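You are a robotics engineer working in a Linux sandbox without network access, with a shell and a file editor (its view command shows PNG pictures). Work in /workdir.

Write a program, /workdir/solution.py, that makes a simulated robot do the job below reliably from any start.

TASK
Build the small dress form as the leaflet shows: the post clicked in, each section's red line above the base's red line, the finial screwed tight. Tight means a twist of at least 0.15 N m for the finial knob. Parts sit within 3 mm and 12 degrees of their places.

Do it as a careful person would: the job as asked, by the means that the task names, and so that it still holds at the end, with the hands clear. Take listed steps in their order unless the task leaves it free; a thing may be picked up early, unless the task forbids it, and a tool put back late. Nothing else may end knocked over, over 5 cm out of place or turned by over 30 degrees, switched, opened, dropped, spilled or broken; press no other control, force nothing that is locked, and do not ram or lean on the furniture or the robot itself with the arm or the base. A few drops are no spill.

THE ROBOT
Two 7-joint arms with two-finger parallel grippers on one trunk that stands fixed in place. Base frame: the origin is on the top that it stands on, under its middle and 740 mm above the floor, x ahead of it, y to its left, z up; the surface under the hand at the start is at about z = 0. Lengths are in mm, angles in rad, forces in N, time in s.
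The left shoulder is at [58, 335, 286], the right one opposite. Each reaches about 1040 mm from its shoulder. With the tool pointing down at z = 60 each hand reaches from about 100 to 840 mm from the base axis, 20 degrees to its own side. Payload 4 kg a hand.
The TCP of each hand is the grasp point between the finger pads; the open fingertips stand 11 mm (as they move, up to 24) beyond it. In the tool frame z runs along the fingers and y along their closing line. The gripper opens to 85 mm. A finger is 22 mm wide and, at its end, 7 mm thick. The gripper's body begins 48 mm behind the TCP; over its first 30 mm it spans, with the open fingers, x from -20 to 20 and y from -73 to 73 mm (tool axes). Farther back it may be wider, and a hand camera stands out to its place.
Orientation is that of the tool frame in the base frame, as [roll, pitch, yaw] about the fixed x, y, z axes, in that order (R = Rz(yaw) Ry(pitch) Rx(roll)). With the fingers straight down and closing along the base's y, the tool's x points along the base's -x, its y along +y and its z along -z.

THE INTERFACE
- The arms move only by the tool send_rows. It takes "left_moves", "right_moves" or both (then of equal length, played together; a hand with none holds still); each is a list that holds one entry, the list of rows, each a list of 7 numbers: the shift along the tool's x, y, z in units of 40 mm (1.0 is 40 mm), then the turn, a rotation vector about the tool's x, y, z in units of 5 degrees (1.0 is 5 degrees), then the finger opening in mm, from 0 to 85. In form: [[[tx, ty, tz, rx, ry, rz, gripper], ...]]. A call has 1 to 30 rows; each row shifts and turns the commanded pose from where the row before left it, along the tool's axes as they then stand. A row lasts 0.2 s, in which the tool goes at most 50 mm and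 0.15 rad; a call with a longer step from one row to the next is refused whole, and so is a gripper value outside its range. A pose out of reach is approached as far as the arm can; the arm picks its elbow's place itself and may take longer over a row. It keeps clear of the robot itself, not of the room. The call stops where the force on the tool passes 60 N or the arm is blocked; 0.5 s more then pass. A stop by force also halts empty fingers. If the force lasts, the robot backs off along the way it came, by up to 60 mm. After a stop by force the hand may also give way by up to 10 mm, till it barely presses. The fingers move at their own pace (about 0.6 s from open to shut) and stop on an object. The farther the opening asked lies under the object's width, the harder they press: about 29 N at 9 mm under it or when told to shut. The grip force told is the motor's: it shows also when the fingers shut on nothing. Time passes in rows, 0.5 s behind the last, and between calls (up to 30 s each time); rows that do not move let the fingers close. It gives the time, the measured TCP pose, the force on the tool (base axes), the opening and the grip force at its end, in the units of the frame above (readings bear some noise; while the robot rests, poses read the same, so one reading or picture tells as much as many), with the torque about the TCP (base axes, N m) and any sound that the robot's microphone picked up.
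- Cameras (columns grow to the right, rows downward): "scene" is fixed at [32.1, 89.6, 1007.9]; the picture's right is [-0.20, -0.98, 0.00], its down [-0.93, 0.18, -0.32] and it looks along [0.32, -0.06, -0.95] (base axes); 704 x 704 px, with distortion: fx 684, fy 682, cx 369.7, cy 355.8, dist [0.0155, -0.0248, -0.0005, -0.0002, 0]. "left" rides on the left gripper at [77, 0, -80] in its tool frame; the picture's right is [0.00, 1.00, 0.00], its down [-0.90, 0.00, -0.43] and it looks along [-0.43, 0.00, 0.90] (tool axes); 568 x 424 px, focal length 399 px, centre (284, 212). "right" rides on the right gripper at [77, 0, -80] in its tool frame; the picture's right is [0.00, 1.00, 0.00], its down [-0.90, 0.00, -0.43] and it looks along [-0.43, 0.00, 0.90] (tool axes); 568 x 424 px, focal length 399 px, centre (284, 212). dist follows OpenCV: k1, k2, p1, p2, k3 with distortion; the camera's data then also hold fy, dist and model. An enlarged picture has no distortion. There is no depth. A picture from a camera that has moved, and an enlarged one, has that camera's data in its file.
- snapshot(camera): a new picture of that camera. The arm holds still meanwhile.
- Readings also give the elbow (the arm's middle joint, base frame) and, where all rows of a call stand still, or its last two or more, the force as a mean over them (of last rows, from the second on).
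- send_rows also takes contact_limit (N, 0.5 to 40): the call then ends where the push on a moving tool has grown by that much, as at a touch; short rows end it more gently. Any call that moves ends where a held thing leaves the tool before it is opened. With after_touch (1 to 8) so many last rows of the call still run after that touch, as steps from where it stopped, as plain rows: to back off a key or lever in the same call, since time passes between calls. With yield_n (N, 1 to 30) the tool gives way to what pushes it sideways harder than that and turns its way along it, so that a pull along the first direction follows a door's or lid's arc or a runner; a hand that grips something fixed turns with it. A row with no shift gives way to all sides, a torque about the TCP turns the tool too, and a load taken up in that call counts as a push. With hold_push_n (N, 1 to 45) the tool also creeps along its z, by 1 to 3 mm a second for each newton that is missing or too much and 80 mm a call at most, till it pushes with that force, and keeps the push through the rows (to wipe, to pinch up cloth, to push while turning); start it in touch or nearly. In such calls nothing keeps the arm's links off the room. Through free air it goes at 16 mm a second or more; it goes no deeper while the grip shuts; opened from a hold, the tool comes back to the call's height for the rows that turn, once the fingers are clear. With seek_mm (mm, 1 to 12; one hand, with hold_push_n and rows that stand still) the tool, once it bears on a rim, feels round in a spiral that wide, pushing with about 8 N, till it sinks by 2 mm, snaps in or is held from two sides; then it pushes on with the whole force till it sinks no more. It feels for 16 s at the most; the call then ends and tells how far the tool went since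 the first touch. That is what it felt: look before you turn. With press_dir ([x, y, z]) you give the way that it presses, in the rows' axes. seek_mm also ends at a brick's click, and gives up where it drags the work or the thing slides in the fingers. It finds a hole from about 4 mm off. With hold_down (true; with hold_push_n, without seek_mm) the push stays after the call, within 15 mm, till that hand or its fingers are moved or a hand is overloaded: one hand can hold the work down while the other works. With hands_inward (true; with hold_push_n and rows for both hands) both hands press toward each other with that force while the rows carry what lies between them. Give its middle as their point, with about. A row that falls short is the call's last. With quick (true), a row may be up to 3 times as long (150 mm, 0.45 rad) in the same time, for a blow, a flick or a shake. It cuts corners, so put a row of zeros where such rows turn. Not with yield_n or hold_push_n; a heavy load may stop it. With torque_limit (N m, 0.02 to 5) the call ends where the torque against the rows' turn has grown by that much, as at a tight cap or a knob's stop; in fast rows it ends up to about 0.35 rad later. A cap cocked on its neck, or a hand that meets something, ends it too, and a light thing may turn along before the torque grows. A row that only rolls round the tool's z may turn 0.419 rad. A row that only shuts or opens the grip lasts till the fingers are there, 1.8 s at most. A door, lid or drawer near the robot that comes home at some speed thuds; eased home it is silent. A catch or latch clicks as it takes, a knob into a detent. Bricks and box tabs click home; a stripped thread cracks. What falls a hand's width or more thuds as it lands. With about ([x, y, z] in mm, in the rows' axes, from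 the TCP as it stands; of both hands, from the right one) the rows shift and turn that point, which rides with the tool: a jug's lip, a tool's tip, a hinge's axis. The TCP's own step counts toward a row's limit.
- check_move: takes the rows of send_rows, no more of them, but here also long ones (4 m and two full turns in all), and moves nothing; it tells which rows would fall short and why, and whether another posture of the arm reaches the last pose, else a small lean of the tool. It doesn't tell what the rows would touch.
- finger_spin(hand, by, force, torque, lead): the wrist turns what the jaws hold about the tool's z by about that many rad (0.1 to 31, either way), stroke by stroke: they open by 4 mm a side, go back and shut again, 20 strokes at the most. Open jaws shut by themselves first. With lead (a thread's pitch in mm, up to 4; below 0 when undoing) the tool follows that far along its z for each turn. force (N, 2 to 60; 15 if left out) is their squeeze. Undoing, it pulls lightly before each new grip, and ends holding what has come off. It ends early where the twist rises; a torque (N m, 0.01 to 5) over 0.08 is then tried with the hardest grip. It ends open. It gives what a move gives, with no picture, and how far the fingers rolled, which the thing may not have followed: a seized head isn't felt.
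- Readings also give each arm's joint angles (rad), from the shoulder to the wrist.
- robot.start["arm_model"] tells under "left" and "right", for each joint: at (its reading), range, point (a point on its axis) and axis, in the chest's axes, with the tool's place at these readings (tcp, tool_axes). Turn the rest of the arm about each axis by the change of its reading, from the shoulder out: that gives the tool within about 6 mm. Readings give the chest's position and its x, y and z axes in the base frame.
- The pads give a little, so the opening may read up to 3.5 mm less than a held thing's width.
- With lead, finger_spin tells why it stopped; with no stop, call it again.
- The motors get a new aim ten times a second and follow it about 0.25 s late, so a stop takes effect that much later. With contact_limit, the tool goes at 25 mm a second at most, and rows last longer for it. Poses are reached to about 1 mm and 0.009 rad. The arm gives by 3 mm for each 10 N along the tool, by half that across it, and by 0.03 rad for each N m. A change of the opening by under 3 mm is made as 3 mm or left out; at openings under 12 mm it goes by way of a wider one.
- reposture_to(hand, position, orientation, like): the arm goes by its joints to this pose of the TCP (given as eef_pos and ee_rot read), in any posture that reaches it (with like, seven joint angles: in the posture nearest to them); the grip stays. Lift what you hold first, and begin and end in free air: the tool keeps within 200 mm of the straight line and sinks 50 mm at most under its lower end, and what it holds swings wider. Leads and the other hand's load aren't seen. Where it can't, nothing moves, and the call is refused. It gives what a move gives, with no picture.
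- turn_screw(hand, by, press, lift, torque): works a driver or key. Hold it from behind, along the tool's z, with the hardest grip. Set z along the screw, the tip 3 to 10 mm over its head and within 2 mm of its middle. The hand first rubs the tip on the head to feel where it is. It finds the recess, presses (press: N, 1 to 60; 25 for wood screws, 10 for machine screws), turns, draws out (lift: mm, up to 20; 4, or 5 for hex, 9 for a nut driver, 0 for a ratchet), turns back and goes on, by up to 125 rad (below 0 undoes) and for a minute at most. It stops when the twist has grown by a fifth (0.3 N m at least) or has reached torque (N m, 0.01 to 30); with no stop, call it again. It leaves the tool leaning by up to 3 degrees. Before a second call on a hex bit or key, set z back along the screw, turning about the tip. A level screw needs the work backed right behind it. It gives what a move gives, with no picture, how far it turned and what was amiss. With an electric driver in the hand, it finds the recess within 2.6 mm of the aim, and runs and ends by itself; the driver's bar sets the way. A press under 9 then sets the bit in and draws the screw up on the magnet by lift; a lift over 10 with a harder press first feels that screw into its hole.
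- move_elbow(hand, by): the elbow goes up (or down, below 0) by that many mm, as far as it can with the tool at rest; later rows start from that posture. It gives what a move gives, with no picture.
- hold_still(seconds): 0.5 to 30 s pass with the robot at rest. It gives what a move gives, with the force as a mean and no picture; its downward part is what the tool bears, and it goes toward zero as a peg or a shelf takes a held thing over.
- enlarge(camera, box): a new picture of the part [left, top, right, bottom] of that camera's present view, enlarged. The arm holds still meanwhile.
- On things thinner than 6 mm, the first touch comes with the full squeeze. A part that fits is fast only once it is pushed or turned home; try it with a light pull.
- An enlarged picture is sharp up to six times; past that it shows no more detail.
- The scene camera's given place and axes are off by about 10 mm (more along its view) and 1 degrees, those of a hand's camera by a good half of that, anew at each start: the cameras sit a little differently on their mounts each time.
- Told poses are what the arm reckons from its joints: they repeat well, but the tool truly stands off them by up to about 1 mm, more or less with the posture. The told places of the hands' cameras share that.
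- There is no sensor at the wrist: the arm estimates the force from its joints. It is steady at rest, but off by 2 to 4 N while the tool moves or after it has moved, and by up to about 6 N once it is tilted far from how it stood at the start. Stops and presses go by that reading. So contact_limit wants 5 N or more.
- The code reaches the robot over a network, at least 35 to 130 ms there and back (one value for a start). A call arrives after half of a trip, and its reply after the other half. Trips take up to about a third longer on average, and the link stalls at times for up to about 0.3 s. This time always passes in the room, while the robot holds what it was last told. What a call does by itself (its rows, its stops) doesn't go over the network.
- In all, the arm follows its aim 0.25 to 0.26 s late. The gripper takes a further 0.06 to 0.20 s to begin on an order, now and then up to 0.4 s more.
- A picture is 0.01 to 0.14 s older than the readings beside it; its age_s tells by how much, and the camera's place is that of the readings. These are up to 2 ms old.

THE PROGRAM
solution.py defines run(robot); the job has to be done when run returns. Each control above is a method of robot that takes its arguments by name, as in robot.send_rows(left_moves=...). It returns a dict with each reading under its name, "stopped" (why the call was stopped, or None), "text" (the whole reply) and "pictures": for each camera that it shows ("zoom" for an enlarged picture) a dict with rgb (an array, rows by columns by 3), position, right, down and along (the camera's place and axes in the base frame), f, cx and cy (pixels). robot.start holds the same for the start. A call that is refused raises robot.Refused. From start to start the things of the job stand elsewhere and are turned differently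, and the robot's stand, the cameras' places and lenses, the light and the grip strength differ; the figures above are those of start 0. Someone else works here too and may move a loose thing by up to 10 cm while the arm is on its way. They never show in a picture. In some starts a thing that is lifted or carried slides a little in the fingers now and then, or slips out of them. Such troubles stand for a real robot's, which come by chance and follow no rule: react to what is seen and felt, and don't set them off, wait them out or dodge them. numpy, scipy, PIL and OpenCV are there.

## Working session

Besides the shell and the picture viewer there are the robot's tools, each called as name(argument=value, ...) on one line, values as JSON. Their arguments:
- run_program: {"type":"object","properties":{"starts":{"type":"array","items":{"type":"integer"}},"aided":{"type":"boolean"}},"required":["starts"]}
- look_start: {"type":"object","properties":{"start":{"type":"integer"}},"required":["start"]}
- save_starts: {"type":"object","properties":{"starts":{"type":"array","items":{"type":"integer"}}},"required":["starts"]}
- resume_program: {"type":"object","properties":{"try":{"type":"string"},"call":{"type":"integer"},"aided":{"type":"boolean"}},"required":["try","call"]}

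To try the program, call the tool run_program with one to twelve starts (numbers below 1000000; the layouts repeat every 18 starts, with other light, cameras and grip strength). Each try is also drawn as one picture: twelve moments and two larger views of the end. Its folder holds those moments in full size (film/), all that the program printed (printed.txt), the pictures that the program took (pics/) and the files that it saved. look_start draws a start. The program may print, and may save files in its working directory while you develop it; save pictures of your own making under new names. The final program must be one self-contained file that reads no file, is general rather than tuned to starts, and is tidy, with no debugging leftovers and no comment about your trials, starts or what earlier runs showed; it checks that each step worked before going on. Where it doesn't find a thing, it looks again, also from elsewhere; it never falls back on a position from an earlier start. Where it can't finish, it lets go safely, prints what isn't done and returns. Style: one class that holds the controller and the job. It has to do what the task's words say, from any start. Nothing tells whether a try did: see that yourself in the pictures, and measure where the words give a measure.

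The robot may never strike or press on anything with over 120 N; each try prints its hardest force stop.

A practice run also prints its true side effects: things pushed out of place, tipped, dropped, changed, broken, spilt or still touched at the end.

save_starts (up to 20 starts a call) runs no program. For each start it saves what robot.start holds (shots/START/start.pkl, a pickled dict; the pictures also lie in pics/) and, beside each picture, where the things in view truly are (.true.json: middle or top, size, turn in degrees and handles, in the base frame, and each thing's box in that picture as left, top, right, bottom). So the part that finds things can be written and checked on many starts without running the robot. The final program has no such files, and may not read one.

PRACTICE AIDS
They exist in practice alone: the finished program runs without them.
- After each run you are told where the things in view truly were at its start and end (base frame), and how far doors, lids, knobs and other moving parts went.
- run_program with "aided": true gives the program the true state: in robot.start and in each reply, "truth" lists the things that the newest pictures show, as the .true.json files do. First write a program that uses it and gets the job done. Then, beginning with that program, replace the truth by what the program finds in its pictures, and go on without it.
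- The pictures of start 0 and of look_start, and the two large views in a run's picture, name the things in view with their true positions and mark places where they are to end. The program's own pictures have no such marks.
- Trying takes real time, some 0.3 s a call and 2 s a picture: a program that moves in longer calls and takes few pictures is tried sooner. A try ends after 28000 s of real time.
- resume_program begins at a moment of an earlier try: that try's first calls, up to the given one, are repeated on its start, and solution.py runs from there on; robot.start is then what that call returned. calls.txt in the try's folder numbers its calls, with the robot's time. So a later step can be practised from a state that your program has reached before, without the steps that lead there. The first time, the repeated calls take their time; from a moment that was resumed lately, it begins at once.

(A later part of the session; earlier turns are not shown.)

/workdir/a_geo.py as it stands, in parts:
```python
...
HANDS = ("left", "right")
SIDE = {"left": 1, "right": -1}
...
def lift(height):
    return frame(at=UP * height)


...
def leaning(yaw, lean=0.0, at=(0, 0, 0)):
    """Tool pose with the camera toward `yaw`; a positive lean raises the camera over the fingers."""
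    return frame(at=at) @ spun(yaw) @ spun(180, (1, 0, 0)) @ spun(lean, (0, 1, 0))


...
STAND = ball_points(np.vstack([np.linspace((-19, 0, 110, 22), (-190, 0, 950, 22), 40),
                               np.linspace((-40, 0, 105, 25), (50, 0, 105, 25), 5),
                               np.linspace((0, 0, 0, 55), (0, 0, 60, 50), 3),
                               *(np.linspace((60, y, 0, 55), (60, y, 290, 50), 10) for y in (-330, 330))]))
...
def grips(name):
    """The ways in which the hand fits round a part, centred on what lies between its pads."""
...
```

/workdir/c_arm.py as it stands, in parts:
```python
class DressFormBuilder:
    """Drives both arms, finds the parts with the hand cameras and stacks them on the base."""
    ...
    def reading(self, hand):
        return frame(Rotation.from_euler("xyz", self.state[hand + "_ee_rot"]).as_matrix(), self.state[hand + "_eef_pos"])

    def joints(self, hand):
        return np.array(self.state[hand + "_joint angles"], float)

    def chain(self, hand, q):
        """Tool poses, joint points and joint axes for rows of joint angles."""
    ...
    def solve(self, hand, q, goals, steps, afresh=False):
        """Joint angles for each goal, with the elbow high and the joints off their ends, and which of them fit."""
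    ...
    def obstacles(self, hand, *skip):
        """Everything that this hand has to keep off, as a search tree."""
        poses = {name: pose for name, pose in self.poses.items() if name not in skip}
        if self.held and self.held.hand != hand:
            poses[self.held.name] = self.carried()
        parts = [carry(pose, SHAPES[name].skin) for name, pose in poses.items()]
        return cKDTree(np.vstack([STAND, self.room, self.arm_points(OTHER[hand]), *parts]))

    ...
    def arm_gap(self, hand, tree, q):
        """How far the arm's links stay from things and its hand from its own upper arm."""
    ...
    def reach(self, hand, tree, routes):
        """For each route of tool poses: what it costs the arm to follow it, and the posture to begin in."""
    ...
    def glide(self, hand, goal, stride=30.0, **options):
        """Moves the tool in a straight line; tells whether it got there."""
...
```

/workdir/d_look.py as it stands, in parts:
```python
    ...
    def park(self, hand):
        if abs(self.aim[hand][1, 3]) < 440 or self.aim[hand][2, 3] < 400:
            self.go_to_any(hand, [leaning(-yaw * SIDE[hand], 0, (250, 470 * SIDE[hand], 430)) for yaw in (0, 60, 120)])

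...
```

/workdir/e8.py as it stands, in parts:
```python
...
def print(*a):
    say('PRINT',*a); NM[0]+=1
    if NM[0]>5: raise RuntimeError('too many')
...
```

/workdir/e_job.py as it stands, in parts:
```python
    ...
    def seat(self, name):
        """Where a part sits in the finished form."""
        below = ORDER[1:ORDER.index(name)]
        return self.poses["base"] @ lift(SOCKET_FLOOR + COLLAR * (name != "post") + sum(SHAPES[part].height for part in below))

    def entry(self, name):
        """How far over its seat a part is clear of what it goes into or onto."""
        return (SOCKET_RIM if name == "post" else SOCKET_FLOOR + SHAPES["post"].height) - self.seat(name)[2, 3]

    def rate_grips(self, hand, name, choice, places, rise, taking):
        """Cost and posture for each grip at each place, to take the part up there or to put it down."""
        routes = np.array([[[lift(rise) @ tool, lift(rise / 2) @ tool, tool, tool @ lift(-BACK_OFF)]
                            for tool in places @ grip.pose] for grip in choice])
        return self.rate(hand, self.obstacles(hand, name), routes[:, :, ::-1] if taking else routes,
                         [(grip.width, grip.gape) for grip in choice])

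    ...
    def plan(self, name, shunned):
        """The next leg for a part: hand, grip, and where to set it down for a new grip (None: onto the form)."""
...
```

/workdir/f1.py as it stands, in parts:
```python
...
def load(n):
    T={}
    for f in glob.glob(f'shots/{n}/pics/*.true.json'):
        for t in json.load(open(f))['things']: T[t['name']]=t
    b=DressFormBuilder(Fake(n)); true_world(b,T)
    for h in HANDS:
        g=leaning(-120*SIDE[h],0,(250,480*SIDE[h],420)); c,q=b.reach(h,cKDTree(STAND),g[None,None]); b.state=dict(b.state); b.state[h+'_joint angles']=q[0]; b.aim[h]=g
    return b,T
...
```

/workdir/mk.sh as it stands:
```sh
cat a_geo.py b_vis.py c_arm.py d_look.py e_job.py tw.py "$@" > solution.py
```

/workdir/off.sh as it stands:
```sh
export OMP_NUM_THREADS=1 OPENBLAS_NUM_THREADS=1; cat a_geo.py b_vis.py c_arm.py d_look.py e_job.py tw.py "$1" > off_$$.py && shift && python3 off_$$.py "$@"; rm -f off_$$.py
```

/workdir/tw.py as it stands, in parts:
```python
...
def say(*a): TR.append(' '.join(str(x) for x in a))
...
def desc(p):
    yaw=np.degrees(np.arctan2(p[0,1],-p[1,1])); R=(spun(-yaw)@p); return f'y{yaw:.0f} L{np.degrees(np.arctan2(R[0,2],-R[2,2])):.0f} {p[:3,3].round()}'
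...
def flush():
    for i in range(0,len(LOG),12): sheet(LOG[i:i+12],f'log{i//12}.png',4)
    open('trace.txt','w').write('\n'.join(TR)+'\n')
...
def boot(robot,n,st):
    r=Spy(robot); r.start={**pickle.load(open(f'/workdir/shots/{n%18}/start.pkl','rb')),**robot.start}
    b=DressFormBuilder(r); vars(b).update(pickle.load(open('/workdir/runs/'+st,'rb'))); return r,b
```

```bash
cd /workdir; awk '/install post/{p=1} p' runs/028_start2/trace.txt | grep -v "rec \|survey\|fit .* take\|-> bring\|-> line_up\|steer True" | cut -c1-175 | head -150
```

```text
[76 t136] install post
  plan right y90 L-45 [ 0.  9. 89.] w 13.6 None
[77 t144] take right post .
    jaws 0 14.5 21.6
    fit 2 check_hold post 1 0.65 [ 0.33 -1.72 -1.6   0.19 -0.33  0.51] [ 404.1 -292.7   86. ] tilt 90.2 yaw 5.8
[93 t171] bring . 38.0
[97 t182] line_up .
    fit 3 line_up base 2 0.43 [-0.65 -0.16  0.42 -0.   -0.   -0.1 ] [391.  -39.4  14.4] tilt 0.0 yaw 100.4
    fit 5 hold_in post 2 0.35 [-0.83  0.24 -0.87  0.12 -0.21  0.94] [390.7 -39.7 169.1] tilt 0.2 yaw 101.5
[104 t200] click_post
     ! 106 204.1 send_rows ['heard: snap']
    press (30,) {} [393.13 -39.04   6.31] -3.7 [-1.4, -2.7, 13.9]
   -> click_post True
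[108 t208] locate post
    fit 7 locate post 2 0.54 [ 0.56 -0.66  1.23  0.13 -0.42  2.35] [391.6 -38.8 133.2] tilt 0.4 yaw 102.8
TRUE post [([392.0, -39.0, 132.0], 100.0, 0)] want [391.  -39.4 132. ] tilt 0.0 yaw 100.4
[116 t230] install hip
  plan right y180 L-45 [-8.  2. 29.] w 55.0 None
[118 t234] take right hip .
    jaws 0 50.8 21.5
    jaws 50.3 53.2 5.9
    fit 11 check_hold hip 1 0.67 [ 1.66  0.15  0.86  0.01 -1.28 -1.16] [231.5 349.   92.7] tilt 1.3 yaw 145.5
[135 t257] bring . 220.2
[138 t263] line_up .
    fit 12 line_up post 2 0.49 [ 0.5   0.93 -0.49 -0.   -0.   -0.01] [390.  -39.1 131.5] tilt 0.0 yaw 100.4
    fit 14 hold_in hip 2 0.31 [ 0.47  1.52 -0.34  0.32 -0.66 -0.38] [389.5 -39.2 296.2] tilt 0.7 yaw 100.0
[146 t283] thread
   -> thread True
[152 t303] locate hip
    fit 16 locate hip 2 0.42 [-0.29 -2.27  1.21 -0.3  -0.24  0.55] [392.3 -39.   77.5] tilt 0.4 yaw 101.0
TRUE hip [([391.0, -39.0, 77.0], 100.0, 0)] want [390.  -39.1  76.3] tilt 0.0 yaw 100.4
[159 t322] install waist
  plan left y0 L-45 [ 0. -1. 29.] w 46.8 None
[161 t328] take left waist .
    jaws 0 42.5 20.3
    jaws 42.0 44.8 4.4
    fit 20 check_hold waist 1 0.59 [-1.03  0.46  1.17 -0.5   2.15  0.46] [442.7 196.6  93.2] tilt 2.2 yaw 62.5
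[178 t353] bring . 175.2
[181 t359] line_up .
    fit 21 line_up post 2 0.48 [ 1.19 -2.77  0.62  0.    0.   -0.03] [392.5 -37.4 132.6] tilt 0.0 yaw 100.4
    fit 23 hold_in waist 2 0.37 [ 3.19 -2.78 -0.04 -0.4  -0.14 -1.2 ] [392.2 -35.5 296.5] tilt 0.4 yaw 99.2
[189 t379] thread
   -> thread True
[195 t397] locate waist
    fit 25 locate waist 2 0.38 [-0.96  0.66  1.06 -0.09  0.06  0.28] [392.1 -38.5 122.4] tilt 0.1 yaw 100.7
TRUE waist [([392.0, -39.0, 122.0], 100.0, 0)] want [392.5 -37.4 121.3] tilt 0.0 yaw 100.4
[204 t420] install bust
  plan right y0 L-38 [ 0. -3. 29.] w 54.6 None
[206 t429] take right bust .
    jaws 0 50.0 21.6
    jaws 49.5 52.8 6.0
    fit 29 check_hold bust 1 0.60 [-1.71 -0.87 -0.94  0.08 -0.17  0.3 ] [244.6 214.8  89.4] tilt 0.3 yaw -136.8
[225 t455] bring . 130.2
[228 t462] line_up .
    fit 30 line_up post 2 0.50 [-1.86  2.95  0.41  0.01 -0.   -0.01] [390.  -39.8 132.4] tilt 0.0 yaw 100.4
    fit 32 hold_in bust 2 0.24 [-1.72  2.65  0.11  0.1  -0.55 -1.25] [390.2 -39.6 295.1] tilt 0.6 yaw 99.1
[238 t485] thread
    steer False [389.96 -39.78 225.2 ] [ 0.6  0.1 23.8] [2.0, 0.3, 1.9]
     ! 242 507.4 send_rows ["right hand out of reach, approached as far as the arm can: row 1, 2, 3 (row 1: the arm would meet the robot's body; short by 0.0 mm and 0.0 rad)"]
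    press (8,) {'seek_mm': 3} [390.6  -39.68 248.99] 105.2 [2.1, 0.3, 1.8]
    steer False [390.6  -39.68 225.2 ] [ 0.1 -0.1 24. ] [0.9, 0.1, 0.5]
     ! 246 526.1 send_rows ["right hand out of reach, approached as far as the arm can: row 1, 3 (row 1: the arm would meet the robot's body; short by 0.0 mm and 0.0 rad)", 't
    press (8,) {'seek_mm': 3} [389.9  -39.78 229.39] 85.6 [2.3, 1.6, -0.2]
    steer False [389.9  -39.78 225.2 ] [0.2 0.3 4.9] [2.4, 1.5, -1.2]
     ! 250 542.2 send_rows ["right hand out of reach, approached as far as the arm can: row 1, 2, 3 (row 1: the arm would meet the robot's body; short by 0.0 mm and 0.0 rad)"]
    press (8,) {'seek_mm': 3} [390.1  -39.48 230.19] 86.4 [2.4, 1.5, -1.2]
   -> thread False
     ! 251 543.1 send_rows ['right hand out of reach, approached as far as the arm can: row 2 (row 2: the arm would meet the other arm; short by 4.0 mm and 0.0 rad)']
[251 t543] line_up .
PRINT bust: there is no view of it; trying again
[254 t547] recover bust
[254 t547] put_back
[256 t558] bring . 60
[259 t565] set_down .
     ! 261 570.8 send_rows ["stopped in row 12 (right hand): the force on the tool changed by as much as was asked; the commanded pose now lies on the row's line, as far along
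     ! 263 574.1 send_rows ["stopped in row 9 (right hand): the force on the tool changed by as much as was asked; the commanded pose now lies on the row's line, as far along 
    steer False [244.26 213.7    4.14] [0.  0.  5.3] [-0.1, -1.6, 1.1]
    release [244.26 213.7    9.4 ] [-0.1, -1.6, 1.1]
[265 t577] search ['base'] [390. -40.   0.]
[269 t584] locate bust
    fit 34 locate bust 2 0.06 [-0.61 -0.69  0.92 -0.81  1.35 -1.49] [390.7 -40.2 165.7] tilt 1.6 yaw 98.9
    fit 36 locate bust 2 0.08 [-0.78 -3.94 -3.02  3.03 -5.8  -5.02] [394.  -39.9 166.8] tilt 6.5 yaw 95.2
    fit 38 locate bust 2 0.08 [ 2.36  1.86  4.88  3.81 -4.05  4.66] [387.7 -37.8 259.1] tilt 5.6 yaw 104.9
    fit 40 locate bust 2 0.08 [ 3.3   1.04  2.19  1.6  -1.02  1.06] [388.4 -36.7 261.4] tilt 1.9 yaw 101.4
    fit 42 locate bust 2 0.09 [ 4.76  0.32  5.32  0.4   1.72 -3.06] [390.4 -35.  259.5] tilt 1.8 yaw 77.3
    fit 44 locate bust 2 0.09 [-0.21 -2.83  4.96 -3.68  2.99  6.78] [392.5 -38.5 259.2] tilt 4.7 yaw 127.1
[282 t616] search ['bust'] [244. 214.   9.]
  plan right y0 L-30 [ 8. -3. 29.] w 54.5 None
[301 t648] take right bust .
    jaws 0 50.0 21.6
    jaws 49.5 52.5 5.7
    fit 48 check_hold bust 1 0.58 [-2.04 -0.66 -1.57 -0.15  0.21 -0.34] [244.2 219.1  88.8] tilt 0.7 yaw -136.3
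[319 t674] bring . 130.2
[322 t681] line_up .
    fit 49 line_up post 2 0.45 [ 0.07 -0.51 -0.23  0.   -0.    0.02] [390.4 -39.6 131.8] tilt 0.0 yaw 100.4
    fit 51 hold_in bust 2 0.29 [-0.28 -0.08 -0.51 -1.22  0.29  0.81] [390.1 -40.  294.5] tilt 1.3 yaw 101.2
[333 t710] thread
     ! 334 713.9 send_rows ["stopped in row 19 (right hand): the force on the tool changed by as much as was asked; the commanded pose now lies on the row's line, as far along
     ! 336 717.1 send_rows ["stopped in row 8 (right hand): the force on the tool changed by as much as was asked; the commanded pose now lies on the row's line, as far along 
    steer False [390.44 -39.62 225.2 ] [0.  0.  2.7] [3.8, 3.4, -0.3]
    press (8,) {'seek_mm': 3} [391.3  -38.98 148.5 ] 4.7 [5.1, 1.9, 1.1]
   -> thread True
[340 t735] locate bust
    fit 53 locate bust 2 0.44 [-0.55  0.2   0.18  0.27  0.06 -1.29] [390.3 -40.2 165. ] tilt 0.3 yaw 99.1
TRUE bust [([393.0, -39.0, 165.0], 100.0, 0)] want [390.4 -39.6 164.8] tilt 0.0 yaw 100.4
[348 t751] install shoulder
  plan left y180 L0 [ 0.  0. 60.] w 25.8 None
[350 t762] take left shoulder .
    jaws 0 23.2 21.3
    jaws 22.7 25.5 5.4
    fit 58 check_hold shoulder 1 0.39 [ 0.82  0.47 -1.29  1.56  0.32  1.46] [416.4 324.4  92. ] tilt 2.3 yaw -110.0
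    fit 59 hold_in shoulder 1 0.38 [ 0.94  0.41 -1.62  1.6   0.52  1.34] [416.3 324.3  91.7] tilt 2.4 yaw -110.1
[367 t784] bring . 88.19999999999996
[370 t792] line_up .
    fit 60 line_up post 2 0.47 [ 1.52 -1.32 -0.07  0.01  0.    0.  ] [391.5 -37.9 131.9] tilt 0.0 yaw 100.4
    fit 62 hold_in shoulder 2 0.28 [-0.36 -0.29  1.97  0.62 -0.88  0.13] [390.9 -40.  300. ] tilt 1.1 yaw 100.5
[379 t813] thread
     ! 380 818.2 send_rows ["stopped in row 21 (left hand): the force on the tool changed by as much as was asked; the commanded pose now lies on the row's line, as far along 
     ! 382 821.4 send_rows ["stopped in row 8 (left hand): the force on the tool changed by as much as was asked; the commanded pose now lies on the row's line, as far along a
    steer False [391.45 -37.89 225.2 ] [ 0.  -0.   2.1] [-2.7, -1.1, 2.0]
     ! 383 827.5 send_rows ['the left tool went since the first touch: [0.6, 1.2, -41.6]', 'stopped in row 3 (left hand): it sank and bears again, or is held from two sides; t
    press (8,) {'seek_mm': 3} [390.2  -38.5  183.85] -1.9 [-0.7, -1.0, 4.2]
   -> thread True
[386 t832] locate shoulder
    fit 64 locate shoulder 2 0.39 [-0.09 -0.21 -0.15  0.61 -0.46 -0.88] [391.8 -38.  209.6] tilt 0.8 yaw 99.5
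TRUE shoulder [([391.0, -39.0, 210.0], 99.0, 0)] want [391.5 -37.9 209.8] tilt 0.0 yaw 100.4
[393 t844] install disc
  plan right y0 L20 [-0.  0. 28.] w 32.0 None
[394 t847] take right disc .
    jaws 0 32.0 21.5
    fit 68 check_hold disc 1 0.74 [-0.13 -0.59  1.14  0.65 -1.91 -0.  ] [ 309.9 -416.8   74.6] tilt 1.8 yaw 120.3
[409 t867] bring . 40.19999999999999
[412 t874] line_up .
    fit 69 line_up post 2 0.73 [-1.82  1.25  0.55 -0.   -0.    0.  ] [390.6 -39.9 132.6] tilt 0.0 yaw 100.4
    fit 71 hold_in disc 2 0.61 [-0.51  1.38  2.95  0.81 -3.67 -0.  ] [390.4 -38.9 281.9] tilt 3.8 yaw 115.4
[424 t899] thread
     ! 426 904.1 send_rows ["stopped in row 6 (right hand): the force on the tool changed by as much as was asked; the commanded pose now lies on the row's line, as far along 
   -> thread True
[428 t907] locate disc
    fit 73 locate disc 2 0.71 [ 1.79 -1.33  1.38  0.34 -0.87 -0.  ] [391.5 -37.9 240.2] tilt 0.9 yaw 100.4
TRUE disc [([392.0, -38.0, 239.0], 24.0, 0)] want [390.6 -39.9 238.8] tilt 0.0 yaw 100.4
[437 t930] install finial
  plan right y0 L-45 [13.  0. 34.] w 26.6 [ 492. -308.   17.] tilt 0.0 yaw -120.0
[439 t935] take right finial .
    jaws 0 26.8 22.3
    fit 77 check_hold finial 1 0.88 [-0.06 -0.69 -0.19 -1.05  0.32  0.  ] [ 273.5 -292.2   81.7] tilt 92.5 yaw -30.4
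[454 t958] bring . 60
    fit 78 check_hold finial 1 0.86 [-0.2  -0.64 -0.2  -1.2   0.37 -0.  ] [ 491.9 -305.8   77.5] tilt 1.2 yaw -120.1
[457 t968] set_down .
     ! 459 973.1 send_rows ["stopped in row 9 (right hand): the force on the tool changed by as much as was asked; the commanded pose now lies on the row's line, as far along 
```

```bash
cd /workdir; awk '/install finial/{p=1} p' runs/028_start2/trace.txt | grep -v "rec \|survey\|fit .* take\|-> bring\|-> line_up" | cut -c1-260 | sed -n 12,62p; echo; tail -22 runs/028_start1/trace.txt | cut -c1-200; grep PRINT runs/028_start1/trace.txt
```

```text
    steer False [ 492. -308.   -5.] [0.  0.  5.3] [0.6, 0.4, -0.3]
    release [ 492.   -308.      0.27] [0.6, 0.4, -0.3]
  plan right y0 L0 [ 0.  0. 28.] w 26.7 None
[464 t984] take right finial .
    jaws 0 26.5 21.6
    fit 81 check_hold finial 1 0.81 [ 0.58 -0.66  1.12 -0.05  0.67  0.  ] [ 491.2 -310.5   77.7] tilt 0.3 yaw -14.9
[479 t1003] bring . 30.19999999999999
[481 t1009] line_up .
    fit 82 line_up post 2 0.61 [-0.1  -0.06  0.36  0.   -0.   -0.  ] [390.6 -40.  132.4] tilt 0.0 yaw 100.4
    fit 84 hold_in finial 2 0.46 [-0.57 -0.34  2.   -1.17  0.51  0.  ] [390.2 -40.4 293. ] tilt 1.3 yaw 25.4
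    steer True [390.63 -39.99 274.  ] [0. 0. 0.] [1.3, -0.4, 0.9]
    steer True [390.63 -39.99 257.  ] [0. 0. 0.] [1.1, -0.3, 0.6]
[494 t1045] screw
     ! 495 1048.6 send_rows ["stopped in row 15 (right hand): the force on the tool changed by as much as was asked; the commanded pose now lies on the row's line, as far along as the tool got"]
     ! 497 1052.4 send_rows ["stopped in row 9 (right hand): the force on the tool changed by as much as was asked; the commanded pose now lies on the row's line, as far along as the tool got"]
    steer False [390.63 -39.99 245.8 ] [0.  0.  5.1] [1.4, 2.4, 1.3]
[497 t1052] spin right 25 0.21
     ! 498 1117.4 finger_spin ['fingers rolled: 14.661', 'strokes: 6']
   -> spin False
[498 t1117] spin right 25 0.21
     ! 499 1177.2 finger_spin ['fingers rolled: 12.915', 'strokes: 5']
   -> spin False
[499 t1177] spin right 25 0.21
     ! 500 1245.1 finger_spin ['fingers rolled: 11.17', 'strokes: 6', 'stopped: the twist at the wrist rose to the torque asked for']
   -> spin True
[500 t1245] spin right 3 0.3
     ! 501 1275.1 finger_spin ['fingers rolled: 3.002', 'strokes: 4']
   -> spin False
   -> screw True
[503 t1278] locate finial
    fit 86 locate finial 2 0.58 [ 0.01 -0.81  0.11 -0.61 -0.31 -0.  ] [391.4 -39.8 260.9] tilt 0.7 yaw 100.4
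  plan left y0 L0 [ 0.  0. 28.] w 26.7 None
[515 t1312] take left finial .
    jaws 0 26.8 21.9
[529 t1335] screw
[529 t1335] spin left 25 0.21
     ! 530 1345.7 finger_spin ['fingers rolled: 0.035', 'strokes: 2', 'stopped: the twist at the wrist rose to the torque asked for']
   -> spin True
[530 t1346] spin left 3 0.3
     ! 531 1364.4 finger_spin ['fingers rolled: 3.002', 'strokes: 3']
   -> spin False
   -> screw True
[533 t1367] locate finial
    fit 90 locate finial 2 0.51 [ 1.9  -1.8   0.22 -2.33  0.73 -0.  ] [392.  -37.8 261. ] tilt 2.4 yaw 100.4
  plan right y0 L0 [ 0.  0. 28.] w 26.7 None
[542 t1392] take right finial .
    jaws 0 26.5 21.7
[556 t1414] screw
[556 t1414] spin right 25 0.21
     ! 557 1429.7 finger_spin ['fingers rolled: 1.693', 'strokes: 3', 'stopped: the twist at the wrist rose to the torque asked for']
   -> spin True

    say(f'[{s.robot.n} t{s.robot.t:.0f}]',_n,*map(show,a)); r=_f(s,*a,**k)
                                                              ~~^^^^^^^^^^
  File "solution.py", line 1344, in install
    self.recover(name) if astray else self.advance(name, shunned)
                                      ~~~~~~~~~~~~^^^^^^^^^^^^^^^
  File "solution.py", line 1330, in advance
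    self.locate(name)
    ~~~~~~~~~~~^^^^^^
  File "solution.py", line 1435, in w
    say(f'[{s.robot.n} t{s.robot.t:.0f}]',_n,*map(show,a)); r=_f(s,*a,**k)
                                                              ~~^^^^^^^^^^
  File "solution.py", line 1307, in locate
    self.search([name], near)
    ~~~~~~~~~~~^^^^^^^^^^^^^^
  File "solution.py", line 1435, in w
    say(f'[{s.robot.n} t{s.robot.t:.0f}]',_n,*map(show,a)); r=_f(s,*a,**k)
                                                              ~~^^^^^^^^^^
  File "solution.py", line 928, in search
    raise Unfinished("cannot find the " + " and the ".join(sorted(wanted)))
<run_path>.Unfinished: cannot find the waist

END calls 356 t 714.1 cpu 114 ['post', 'hip']
```

View /workdir/runs/028_start2/log1.png

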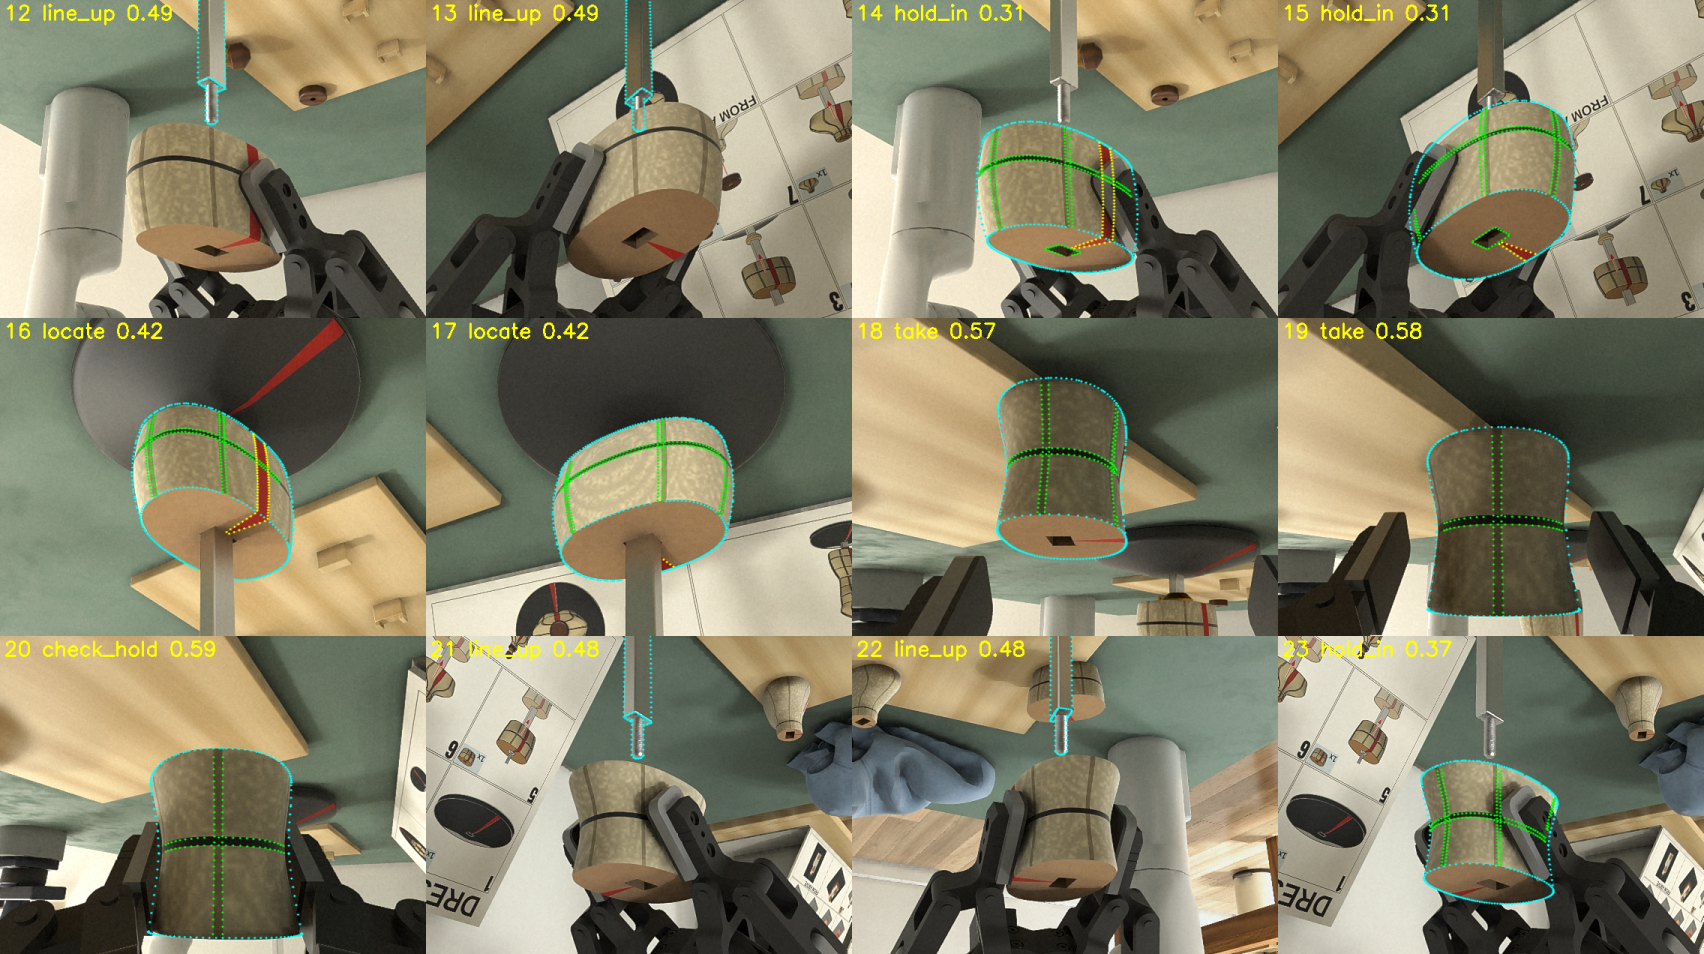

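```bash
cd /workdir; awk '/^\[556 /{p=1} p' runs/028_start2/trace.txt | grep -v "rec \|survey\|fit .* take\|-> bring\|-> line_up\|-> spin\|-> screw\|jaws\|\] spin" | cut -c1-200 | head -70
```

```text
[556 t1414] screw
     ! 557 1429.7 finger_spin ['fingers rolled: 1.693', 'strokes: 3', 'stopped: the twist at the wrist rose to the torque asked for']
     ! 558 1440.7 finger_spin ['fingers rolled: 3.002', 'strokes: 2']
[560 t1444] locate finial
    fit 94 locate finial 2 0.43 [ 2.03  0.53  1.39 -1.84  0.73  0.  ] [389.7 -38.1 262.2] tilt 2.0 yaw 100.4
  plan left y0 L0 [ 0.  0. 28.] w 26.7 None
[569 t1464] take left finial .
[583 t1487] screw
     ! 584 1498.5 finger_spin ['fingers rolled: 0.035', 'strokes: 2', 'stopped: the twist at the wrist rose to the torque asked for']
     ! 585 1524.0 finger_spin ['fingers rolled: 3.002', 'strokes: 3']
[587 t1527] locate finial
    fit 98 locate finial 2 0.55 [ 2.26 -1.82  0.43 -1.05  0.69  0.  ] [392.  -37.4 261.2] tilt 1.3 yaw 100.4
  plan left y0 L45 [-13.   0.  34.] w 26.6 [380. 108.  26.] tilt 0.0 yaw -120.0
[596 t1552] take left finial .
     ! 611 1584.7 send_rows ['heard: pop']
    fit 102 check_hold finial 1 0.92 [ 1.2   0.53 -1.5  -0.91 -3.18  0.  ] [390.9 -41.2 319.4] tilt 4.7 yaw -109.7
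[612 t1585] bring . 60
     ! 614 1588.3 reposture_to ['stops so far: 1, the hardest at 74 N', 'stopped (left hand): the force on the tool passed its limit at 74 N (the readings are from after the stop); the commanded pose 
     ! 615 1589.6 reposture_to ['heard: thud', 'stops so far: 1, the hardest at 74 N', 'stopped (left hand): the held thing left the tool; the commanded pose is now the measured one']
PRINT finial: it slipped out of the fingers; trying again
[615 t1590] recover finial
     ! 616 1590.8 send_rows ['stops so far: 1, the hardest at 74 N']
     ! 617 1592.5 send_rows ['stops so far: 1, the hardest at 74 N']
[617 t1592] search ['base'] [391. -40.   0.]
     ! 618 1595.3 reposture_to ['stops so far: 1, the hardest at 74 N']
     ! 619 1599.8 reposture_to ['stops so far: 1, the hardest at 74 N']
     ! 620 1604.2 reposture_to ['stops so far: 1, the hardest at 74 N']
[622 t1604] locate finial
     ! 623 1608.7 reposture_to ['stops so far: 1, the hardest at 74 N']
     ! 625 1614.4 reposture_to ['stops so far: 1, the hardest at 74 N']
     ! 626 1619.7 reposture_to ['stops so far: 1, the hardest at 74 N']
    fit 103 locate finial 2 0.16 [ 1.77 -0.45  1.57  8.31 15.47 -0.05] [392.9 -32.2 262.3] tilt 17.6 yaw 101.6
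    fit 105 locate finial 2 0.12 [ 1.24 -0.26 -0.48  4.61  0.33 -0.01] [392.8 -33.2 265.3] tilt 4.6 yaw 100.5
[627 t1620] search ['finial'] [250. 470. 430.]
     ! 628 1622.2 reposture_to ['stops so far: 1, the hardest at 74 N']
     ! 629 1624.2 reposture_to ['stops so far: 1, the hardest at 74 N']
     ! 630 1628.1 reposture_to ['stops so far: 1, the hardest at 74 N']
     ! 634 1633.3 reposture_to ['stops so far: 1, the hardest at 74 N']
     ! 635 1637.4 reposture_to ['stops so far: 1, the hardest at 74 N']
     ! 639 1642.3 reposture_to ['stops so far: 1, the hardest at 74 N']
     ! 640 1646.1 reposture_to ['stops so far: 1, the hardest at 74 N']
     ! 644 1651.0 reposture_to ['stops so far: 1, the hardest at 74 N']
     ! 645 1653.7 reposture_to ['stops so far: 1, the hardest at 74 N']
     ! 647 1655.7 reposture_to ['stops so far: 1, the hardest at 74 N']
     ! 649 1661.4 reposture_to ['stops so far: 1, the hardest at 74 N']
     ! 652 1667.0 reposture_to ['stops so far: 1, the hardest at 74 N']
     ! 655 1672.0 reposture_to ['stops so far: 1, the hardest at 74 N']
     ! 656 1676.2 reposture_to ['stops so far: 1, the hardest at 74 N']
     ! 659 1682.0 reposture_to ['stops so far: 1, the hardest at 74 N']
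     ! 662 1688.4 reposture_to ['stops so far: 1, the hardest at 74 N']
     ! 665 1693.8 reposture_to ['stops so far: 1, the hardest at 74 N']
     ! 666 1698.3 reposture_to ['stops so far: 1, the hardest at 74 N']
     ! 669 1702.7 reposture_to ['stops so far: 1, the hardest at 74 N']
     ! 670 1705.3 reposture_to ['stops so far: 1, the hardest at 74 N']
  plan left y0 L55 [-15.   0.  31.] w 26.7 [172.  -4.  17.] tilt 0.0 yaw -150.0
[670 t1705] take left finial .
     ! 671 1715.1 send_rows ['stops so far: 1, the hardest at 74 N']
     ! 672 1717.1 reposture_to ['stops so far: 1, the hardest at 74 N']
     ! 673 1720.5 reposture_to ['stops so far: 1, the hardest at 74 N']
     ! 674 1722.6 reposture_to ['stops so far: 1, the hardest at 74 N']
     ! 675 1724.8 reposture_to ['stops so far: 1, the hardest at 74 N']
     ! 676 1725.7 send_rows ['stops so far: 1, the hardest at 74 N']
     ! 678 1727.2 send_rows ['stops so far: 1, the hardest at 74 N']
     ! 680 1728.4 send_rows ['stops so far: 1, the hardest at 74 N']
     ! 681 1730.8 send_rows ['stops so far: 1, the hardest at 74 N']
     ! 683 1732.7 send_rows ['stops so far: 1, the hardest at 74 N']
     ! 685 1733.6 send_rows ['stops so far: 1, the hardest at 74 N']
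     ! 686 1735.1 send_rows ['stops so far: 1, the hardest at 74 N']
     ! 687 1737.0 send_rows ['stops so far: 1, the hardest at 74 N']
    fit 109 check_hold finial 1 0.69 [ 0.44  0.65 -2.56 -3.06 -5.63 -0.01] [185.3 -99.9  83.5] tilt 81.3 yaw -69.7
```

```bash
cd /workdir; ls runs/028_start2/film; grep "^     ! 24[0-9]\|^     ! 239\|^     ! 251" runs/028_start2/trace.txt | cut -c1-420; python3 - <<'EOF'
import pickle
s=pickle.load(open('/workdir/shots/2/start.pkl','rb'))
for k,v in s['arm_model']['right'].items(): print(k,v)
EOF
cat > f14.py <<'EOF'
class Fake:
    def __init__(s,n): s.start=pickle.load(open(f'shots/{n}/start.pkl','rb'))
def offline(n,st):
    b=DressFormBuilder(Fake(n)); vars(b).update(pickle.load(open(st,'rb')))
    for h in HANDS:
        g=leaning(-60*SIDE[h],0,(250,470*SIDE[h],430)); c,q=b.reach(h,cKDTree(STAND),g[None,None]); b.state=dict(b.state); b.state[h+'_joint angles']=q[0]; b.aim[h]=g
    return b
b=offline(2,'runs/028_start2/state_bust.pkl')
h,i,pl=b.plan('bust',[]); g=grips('bust')[i]; print(h,desc(g.pose))
c,q=b.rate_grips(h,'bust',[g],b.seat('bust')[None],b.entry('bust')+20,False); print(c,q)
q=q[0]
for z in (130,110,90,50,0):
    q,_=b.solve(h,q,(lift(z)@b.seat('bust')@g.pose)[None],8); t,p,_=b.chain(h,q); print(z,q,p[0,[1,3,5]].round().tolist(),b.arm_gap(h,b.obstacles(h,'bust'),q))
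EOF
sh off.sh f14.py
```

```text
00_0s.png
01_55s.png
02_107s.png
03_192s.png
04_310s.png
05_490s.png
06_748s.png
07_926s.png
08_1177s.png
09_1457s.png
10_1795s.png
11_2180s.png
     ! 242 507.4 send_rows ["right hand out of reach, approached as far as the arm can: row 1, 2, 3 (row 1: the arm would meet the robot's body; short by 0.0 mm and 0.0 rad)"]
     ! 246 526.1 send_rows ["right hand out of reach, approached as far as the arm can: row 1, 3 (row 1: the arm would meet the robot's body; short by 0.0 mm and 0.0 rad)", 'the right tool went since the first touch: [-0.8, -0.6, -4.4]']
     ! 251 543.1 send_rows ['right hand out of reach, approached as far as the arm can: row 2 (row 2: the arm would meet the other arm; short by 4.0 mm and 0.0 rad)']
at [-0.281, 0.53704, -0.91508, 1.43588, 0.42603, 1.37602, 2.49512]
range [[-3.05433, 3.05433], [-2.19911, 2.19911], [-3.05433, 3.05433], [0.03491, 2.53073], [-3.05433, 3.05433], [-2.04204, 2.04204], [-3.05433, 3.05433]]
point [[60.0, -330.0, -128.3], [58.5, -335.2, 0.0], [160.1, -371.1, 180.8], [260.4, -396.0, 364.2], [420.5, -267.8, 326.4], [503.3, -205.0, 305.9], [503.2, -204.9, 138.5]]
axis [[0.0, 0.0, 1.0], [0.2773, 0.9608, 0.0], [-0.4915, 0.1419, -0.8592], [-0.4853, 0.7747, 0.4055], [-0.7827, -0.5916, 0.1934], [-0.6029, 0.7978, 0.0], [-0.0001, -0.0001, 1.0]]
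slides [False, False, False, False, False, False, False]
tcp [503.2, -204.8, -3.6]
tool_axes [[-1.0, -0.0007, -0.0001], [-0.0007, 1.0, 0.0001], [0.0001, 0.0001, -1.0]]
right y0 L-38 [ 0. -3. 29.]
[[0.79]] [[[-1.75 -0.82 -2.17  1.11 -0.03  1.75  1.22]]]
130 [[-1.75 -0.82 -2.17  1.11 -0.03  1.75  1.22]] [[55.0, -329.0, 286.0], [99.0, -22.0, 570.0], [361.0, 150.0, 547.0]] [205.65]
110 [[-1.74 -0.83 -2.18  1.15 -0.04  1.71  1.21]] [[55.0, -329.0, 286.0], [98.0, -17.0, 565.0], [361.0, 150.0, 527.0]] [211.2]
90 [[-1.73 -0.85 -2.19  1.19 -0.05  1.66  1.2 ]] [[55.0, -329.0, 286.0], [97.0, -12.0, 559.0], [361.0, 150.0, 507.0]] [216.51]
50 [[-1.73 -0.89 -2.2   1.25 -0.08  1.57  1.17]] [[55.0, -329.0, 286.0], [97.0, -1.0, 546.0], [361.0, 150.0, 467.0]] [226.46]
0 [[-1.73 -0.95 -2.22  1.31 -0.12  1.47  1.15]] [[55.0, -329.0, 286.0], [99.0, 14.0, 525.0], [361.0, 150.0, 417.0]] [236.92]
```

View /workdir/runs/028_start2/film/05_490s.png

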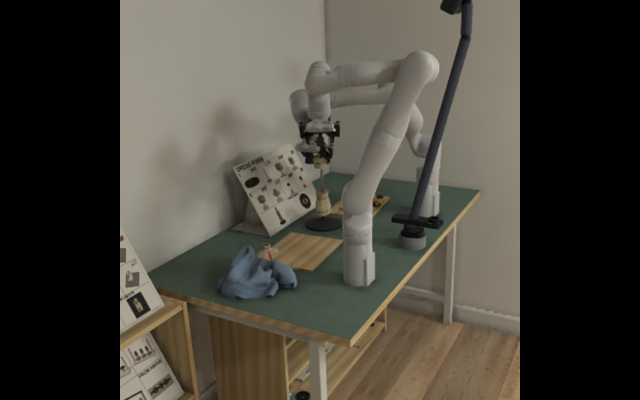

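```bash
cd /workdir; cat > e9.py <<'EOF'
def run(robot):
    import traceback
    r,b=boot(robot,2,'028_start2/state_bust.pkl')
    try:
        b.aim={h:b.reading(h) for h in HANDS}; b.opening['right']=49.5
        def chk(tag):
            d=-b.aim['right'][2,:3]*10/40
            x=robot.check_move(right_moves=[[[*d,0,0,0,49.5]]*11]); say(tag,x['text'][:700])
            for h in HANDS: say(h,b.joints(h),b.state[h+'_elbow'],b.chain(h,b.joints(h)[None])[1][0,[3,5]].round().tolist(),b.aim[h][:3,3])
        chk('with'); b.park('left'); chk('parked')
        say(b.glide('right',lift(-30)@b.aim['right'],1.5,contact_limit=6)); chk('down')
    except Exception: say(traceback.format_exc())
    finally: flush()
EOF
sh mk.sh e9.py
```

```text
(no output)
```

resume_program(try="028_start2", call=238)

```text
start 2: the program ran to its end; ended at 498 s after 6 calls; force stops 0; side effects: form bust is still touched; picture: runs/029_start2/film.png
truly, at the start (base frame, mm): dress form base middle [392.0, -39.0, 14.0], turned 100.0 degrees; hip section middle [232.0, 346.0, 32.0], turned 146.0 degrees; waist section middle [444.0, 200.0, 32.0], turned 62.0 degrees; bust section middle [242.0, 214.0, 30.0], turned -137.0 degrees; shoulder section middle [417.0, 325.0, 33.0], turned -112.0 degrees; neck disc middle [309.0, -418.0, 14.0], turned 29.0 degrees; form post middle [403.0, -295.0, 27.0], turned 6.0 degrees; finial knob middle [272.0, -297.0, 22.0], turned -18.0 degrees; dress form leaflet middle [618.0, -54.0, 133.0], turned -89.0 degrees; post parts board middle [358.0, -300.0, 14.0], turned -84.0 degrees; torso parts board middle [344.0, 221.0, 5.0], turned -86.0 degrees; blue sample shorts middle [349.0, 493.0, 31.0], its own corners (two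 of the hem, then the upper outer ends) [[308.0, 453.0, 1.0], [435.0, 481.0, 2.0], [399.0, 530.0, 2.0], [264.0, 540.0, 1.0]], the middle of its top edge [353.0, 601.0, 4.0], 23% lying open
truly, at the end (base frame, mm): dress form base middle [392.0, -39.0, 14.0], turned 100.0 degrees; hip section middle [391.0, -39.0, 77.0], turned 100.0 degrees; waist section middle [392.0, -39.0, 122.0], turned 100.0 degrees; bust section middle [395.0, -38.0, 254.0], turned 102.0 degrees; shoulder section middle [417.0, 325.0, 33.0], turned -112.0 degrees; neck disc middle [309.0, -418.0, 14.0], turned 29.0 degrees; form post middle [392.0, -39.0, 132.0], turned 100.0 degrees; finial knob middle [273.0, -295.0, 22.0], turned 52.0 degrees; dress form leaflet middle [618.0, -54.0, 133.0], turned -89.0 degrees; torso parts board middle [344.0, 221.0, 5.0], turned -86.0 degrees; post parts board middle [358.0, -300.0, 14.0], turned -84.0 degrees; blue sample shorts middle [349.0, 493.0, 31.0], its own corners (two of the hem, then the upper outer ends) [[308.0, 453.0, 1.0], [435.0, 481.0, 2.0], [399.0, 530.0, 2.0], [264.0, 540.0, 1.0]], the middle of its top edge [353.0, 601.0, 4.0], 23% lying open
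```

```bash
cd /workdir; cat runs/029_start2/trace.txt | cut -c1-600
```

```text
with right hand would fall short: row 1, 2, 3, 4, 5, 6, 7, 8, 9, 10, 11 (row 1: the arm would meet the other arm; short by 5.0 mm and 0.0 rad; no clear posture reaches the last pose from here; it does with the tool turned by [-0.035, 0.192, -0.157] rad about the base axes)
left [-0.41 -0.44 -0.34  2.09 -0.82  1.23 -1.83] [-109.1, 264.1, 665.9] [[-109.0, 264.0, 666.0], [203.0, 291.0, 632.0]] [301.8 118.8 395.1]
right [ 1.46  0.81  0.96  1.2  -0.02  1.7   1.18] [100.0, -25.9, 574.1] [[101.0, -26.0, 574.0], [357.0, 151.0, 528.0]] [395.1 -36.5 286. ]
parked every row is in reach
left [-0.51 -0.18  0.1   1.63  0.02  1.7   0.61] [-9.1, 297.0, 700.0] [[-9.0, 297.0, 700.0], [250.0, 471.0, 740.0]] [250. 470. 430.]
right [ 1.46  0.8   0.96  1.2  -0.02  1.7   1.18] [100.0, -25.9, 574.1] [[101.0, -26.0, 574.0], [357.0, 151.0, 529.0]] [395.1 -36.5 286. ]
     ! 3 498.1 send_rows ["stopped in row 20 (right hand): the force on the tool changed by as much as was asked; the commanded pose now lies on the row's line, as far along as the tool got"]
False
down every row is in reach
left [-0.51 -0.18  0.1   1.63  0.02  1.7   0.61] [-9.1, 297.0, 700.0] [[-9.0, 297.0, 700.0], [250.0, 471.0, 740.0]] [250. 470. 430.]
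right [ 1.47  0.83  0.96  1.24 -0.04  1.64  1.17] [97.9, -18.0, 566.1] [[99.0, -19.0, 566.0], [357.0, 150.0, 506.0]] [395.1 -36.5 262. ]
```

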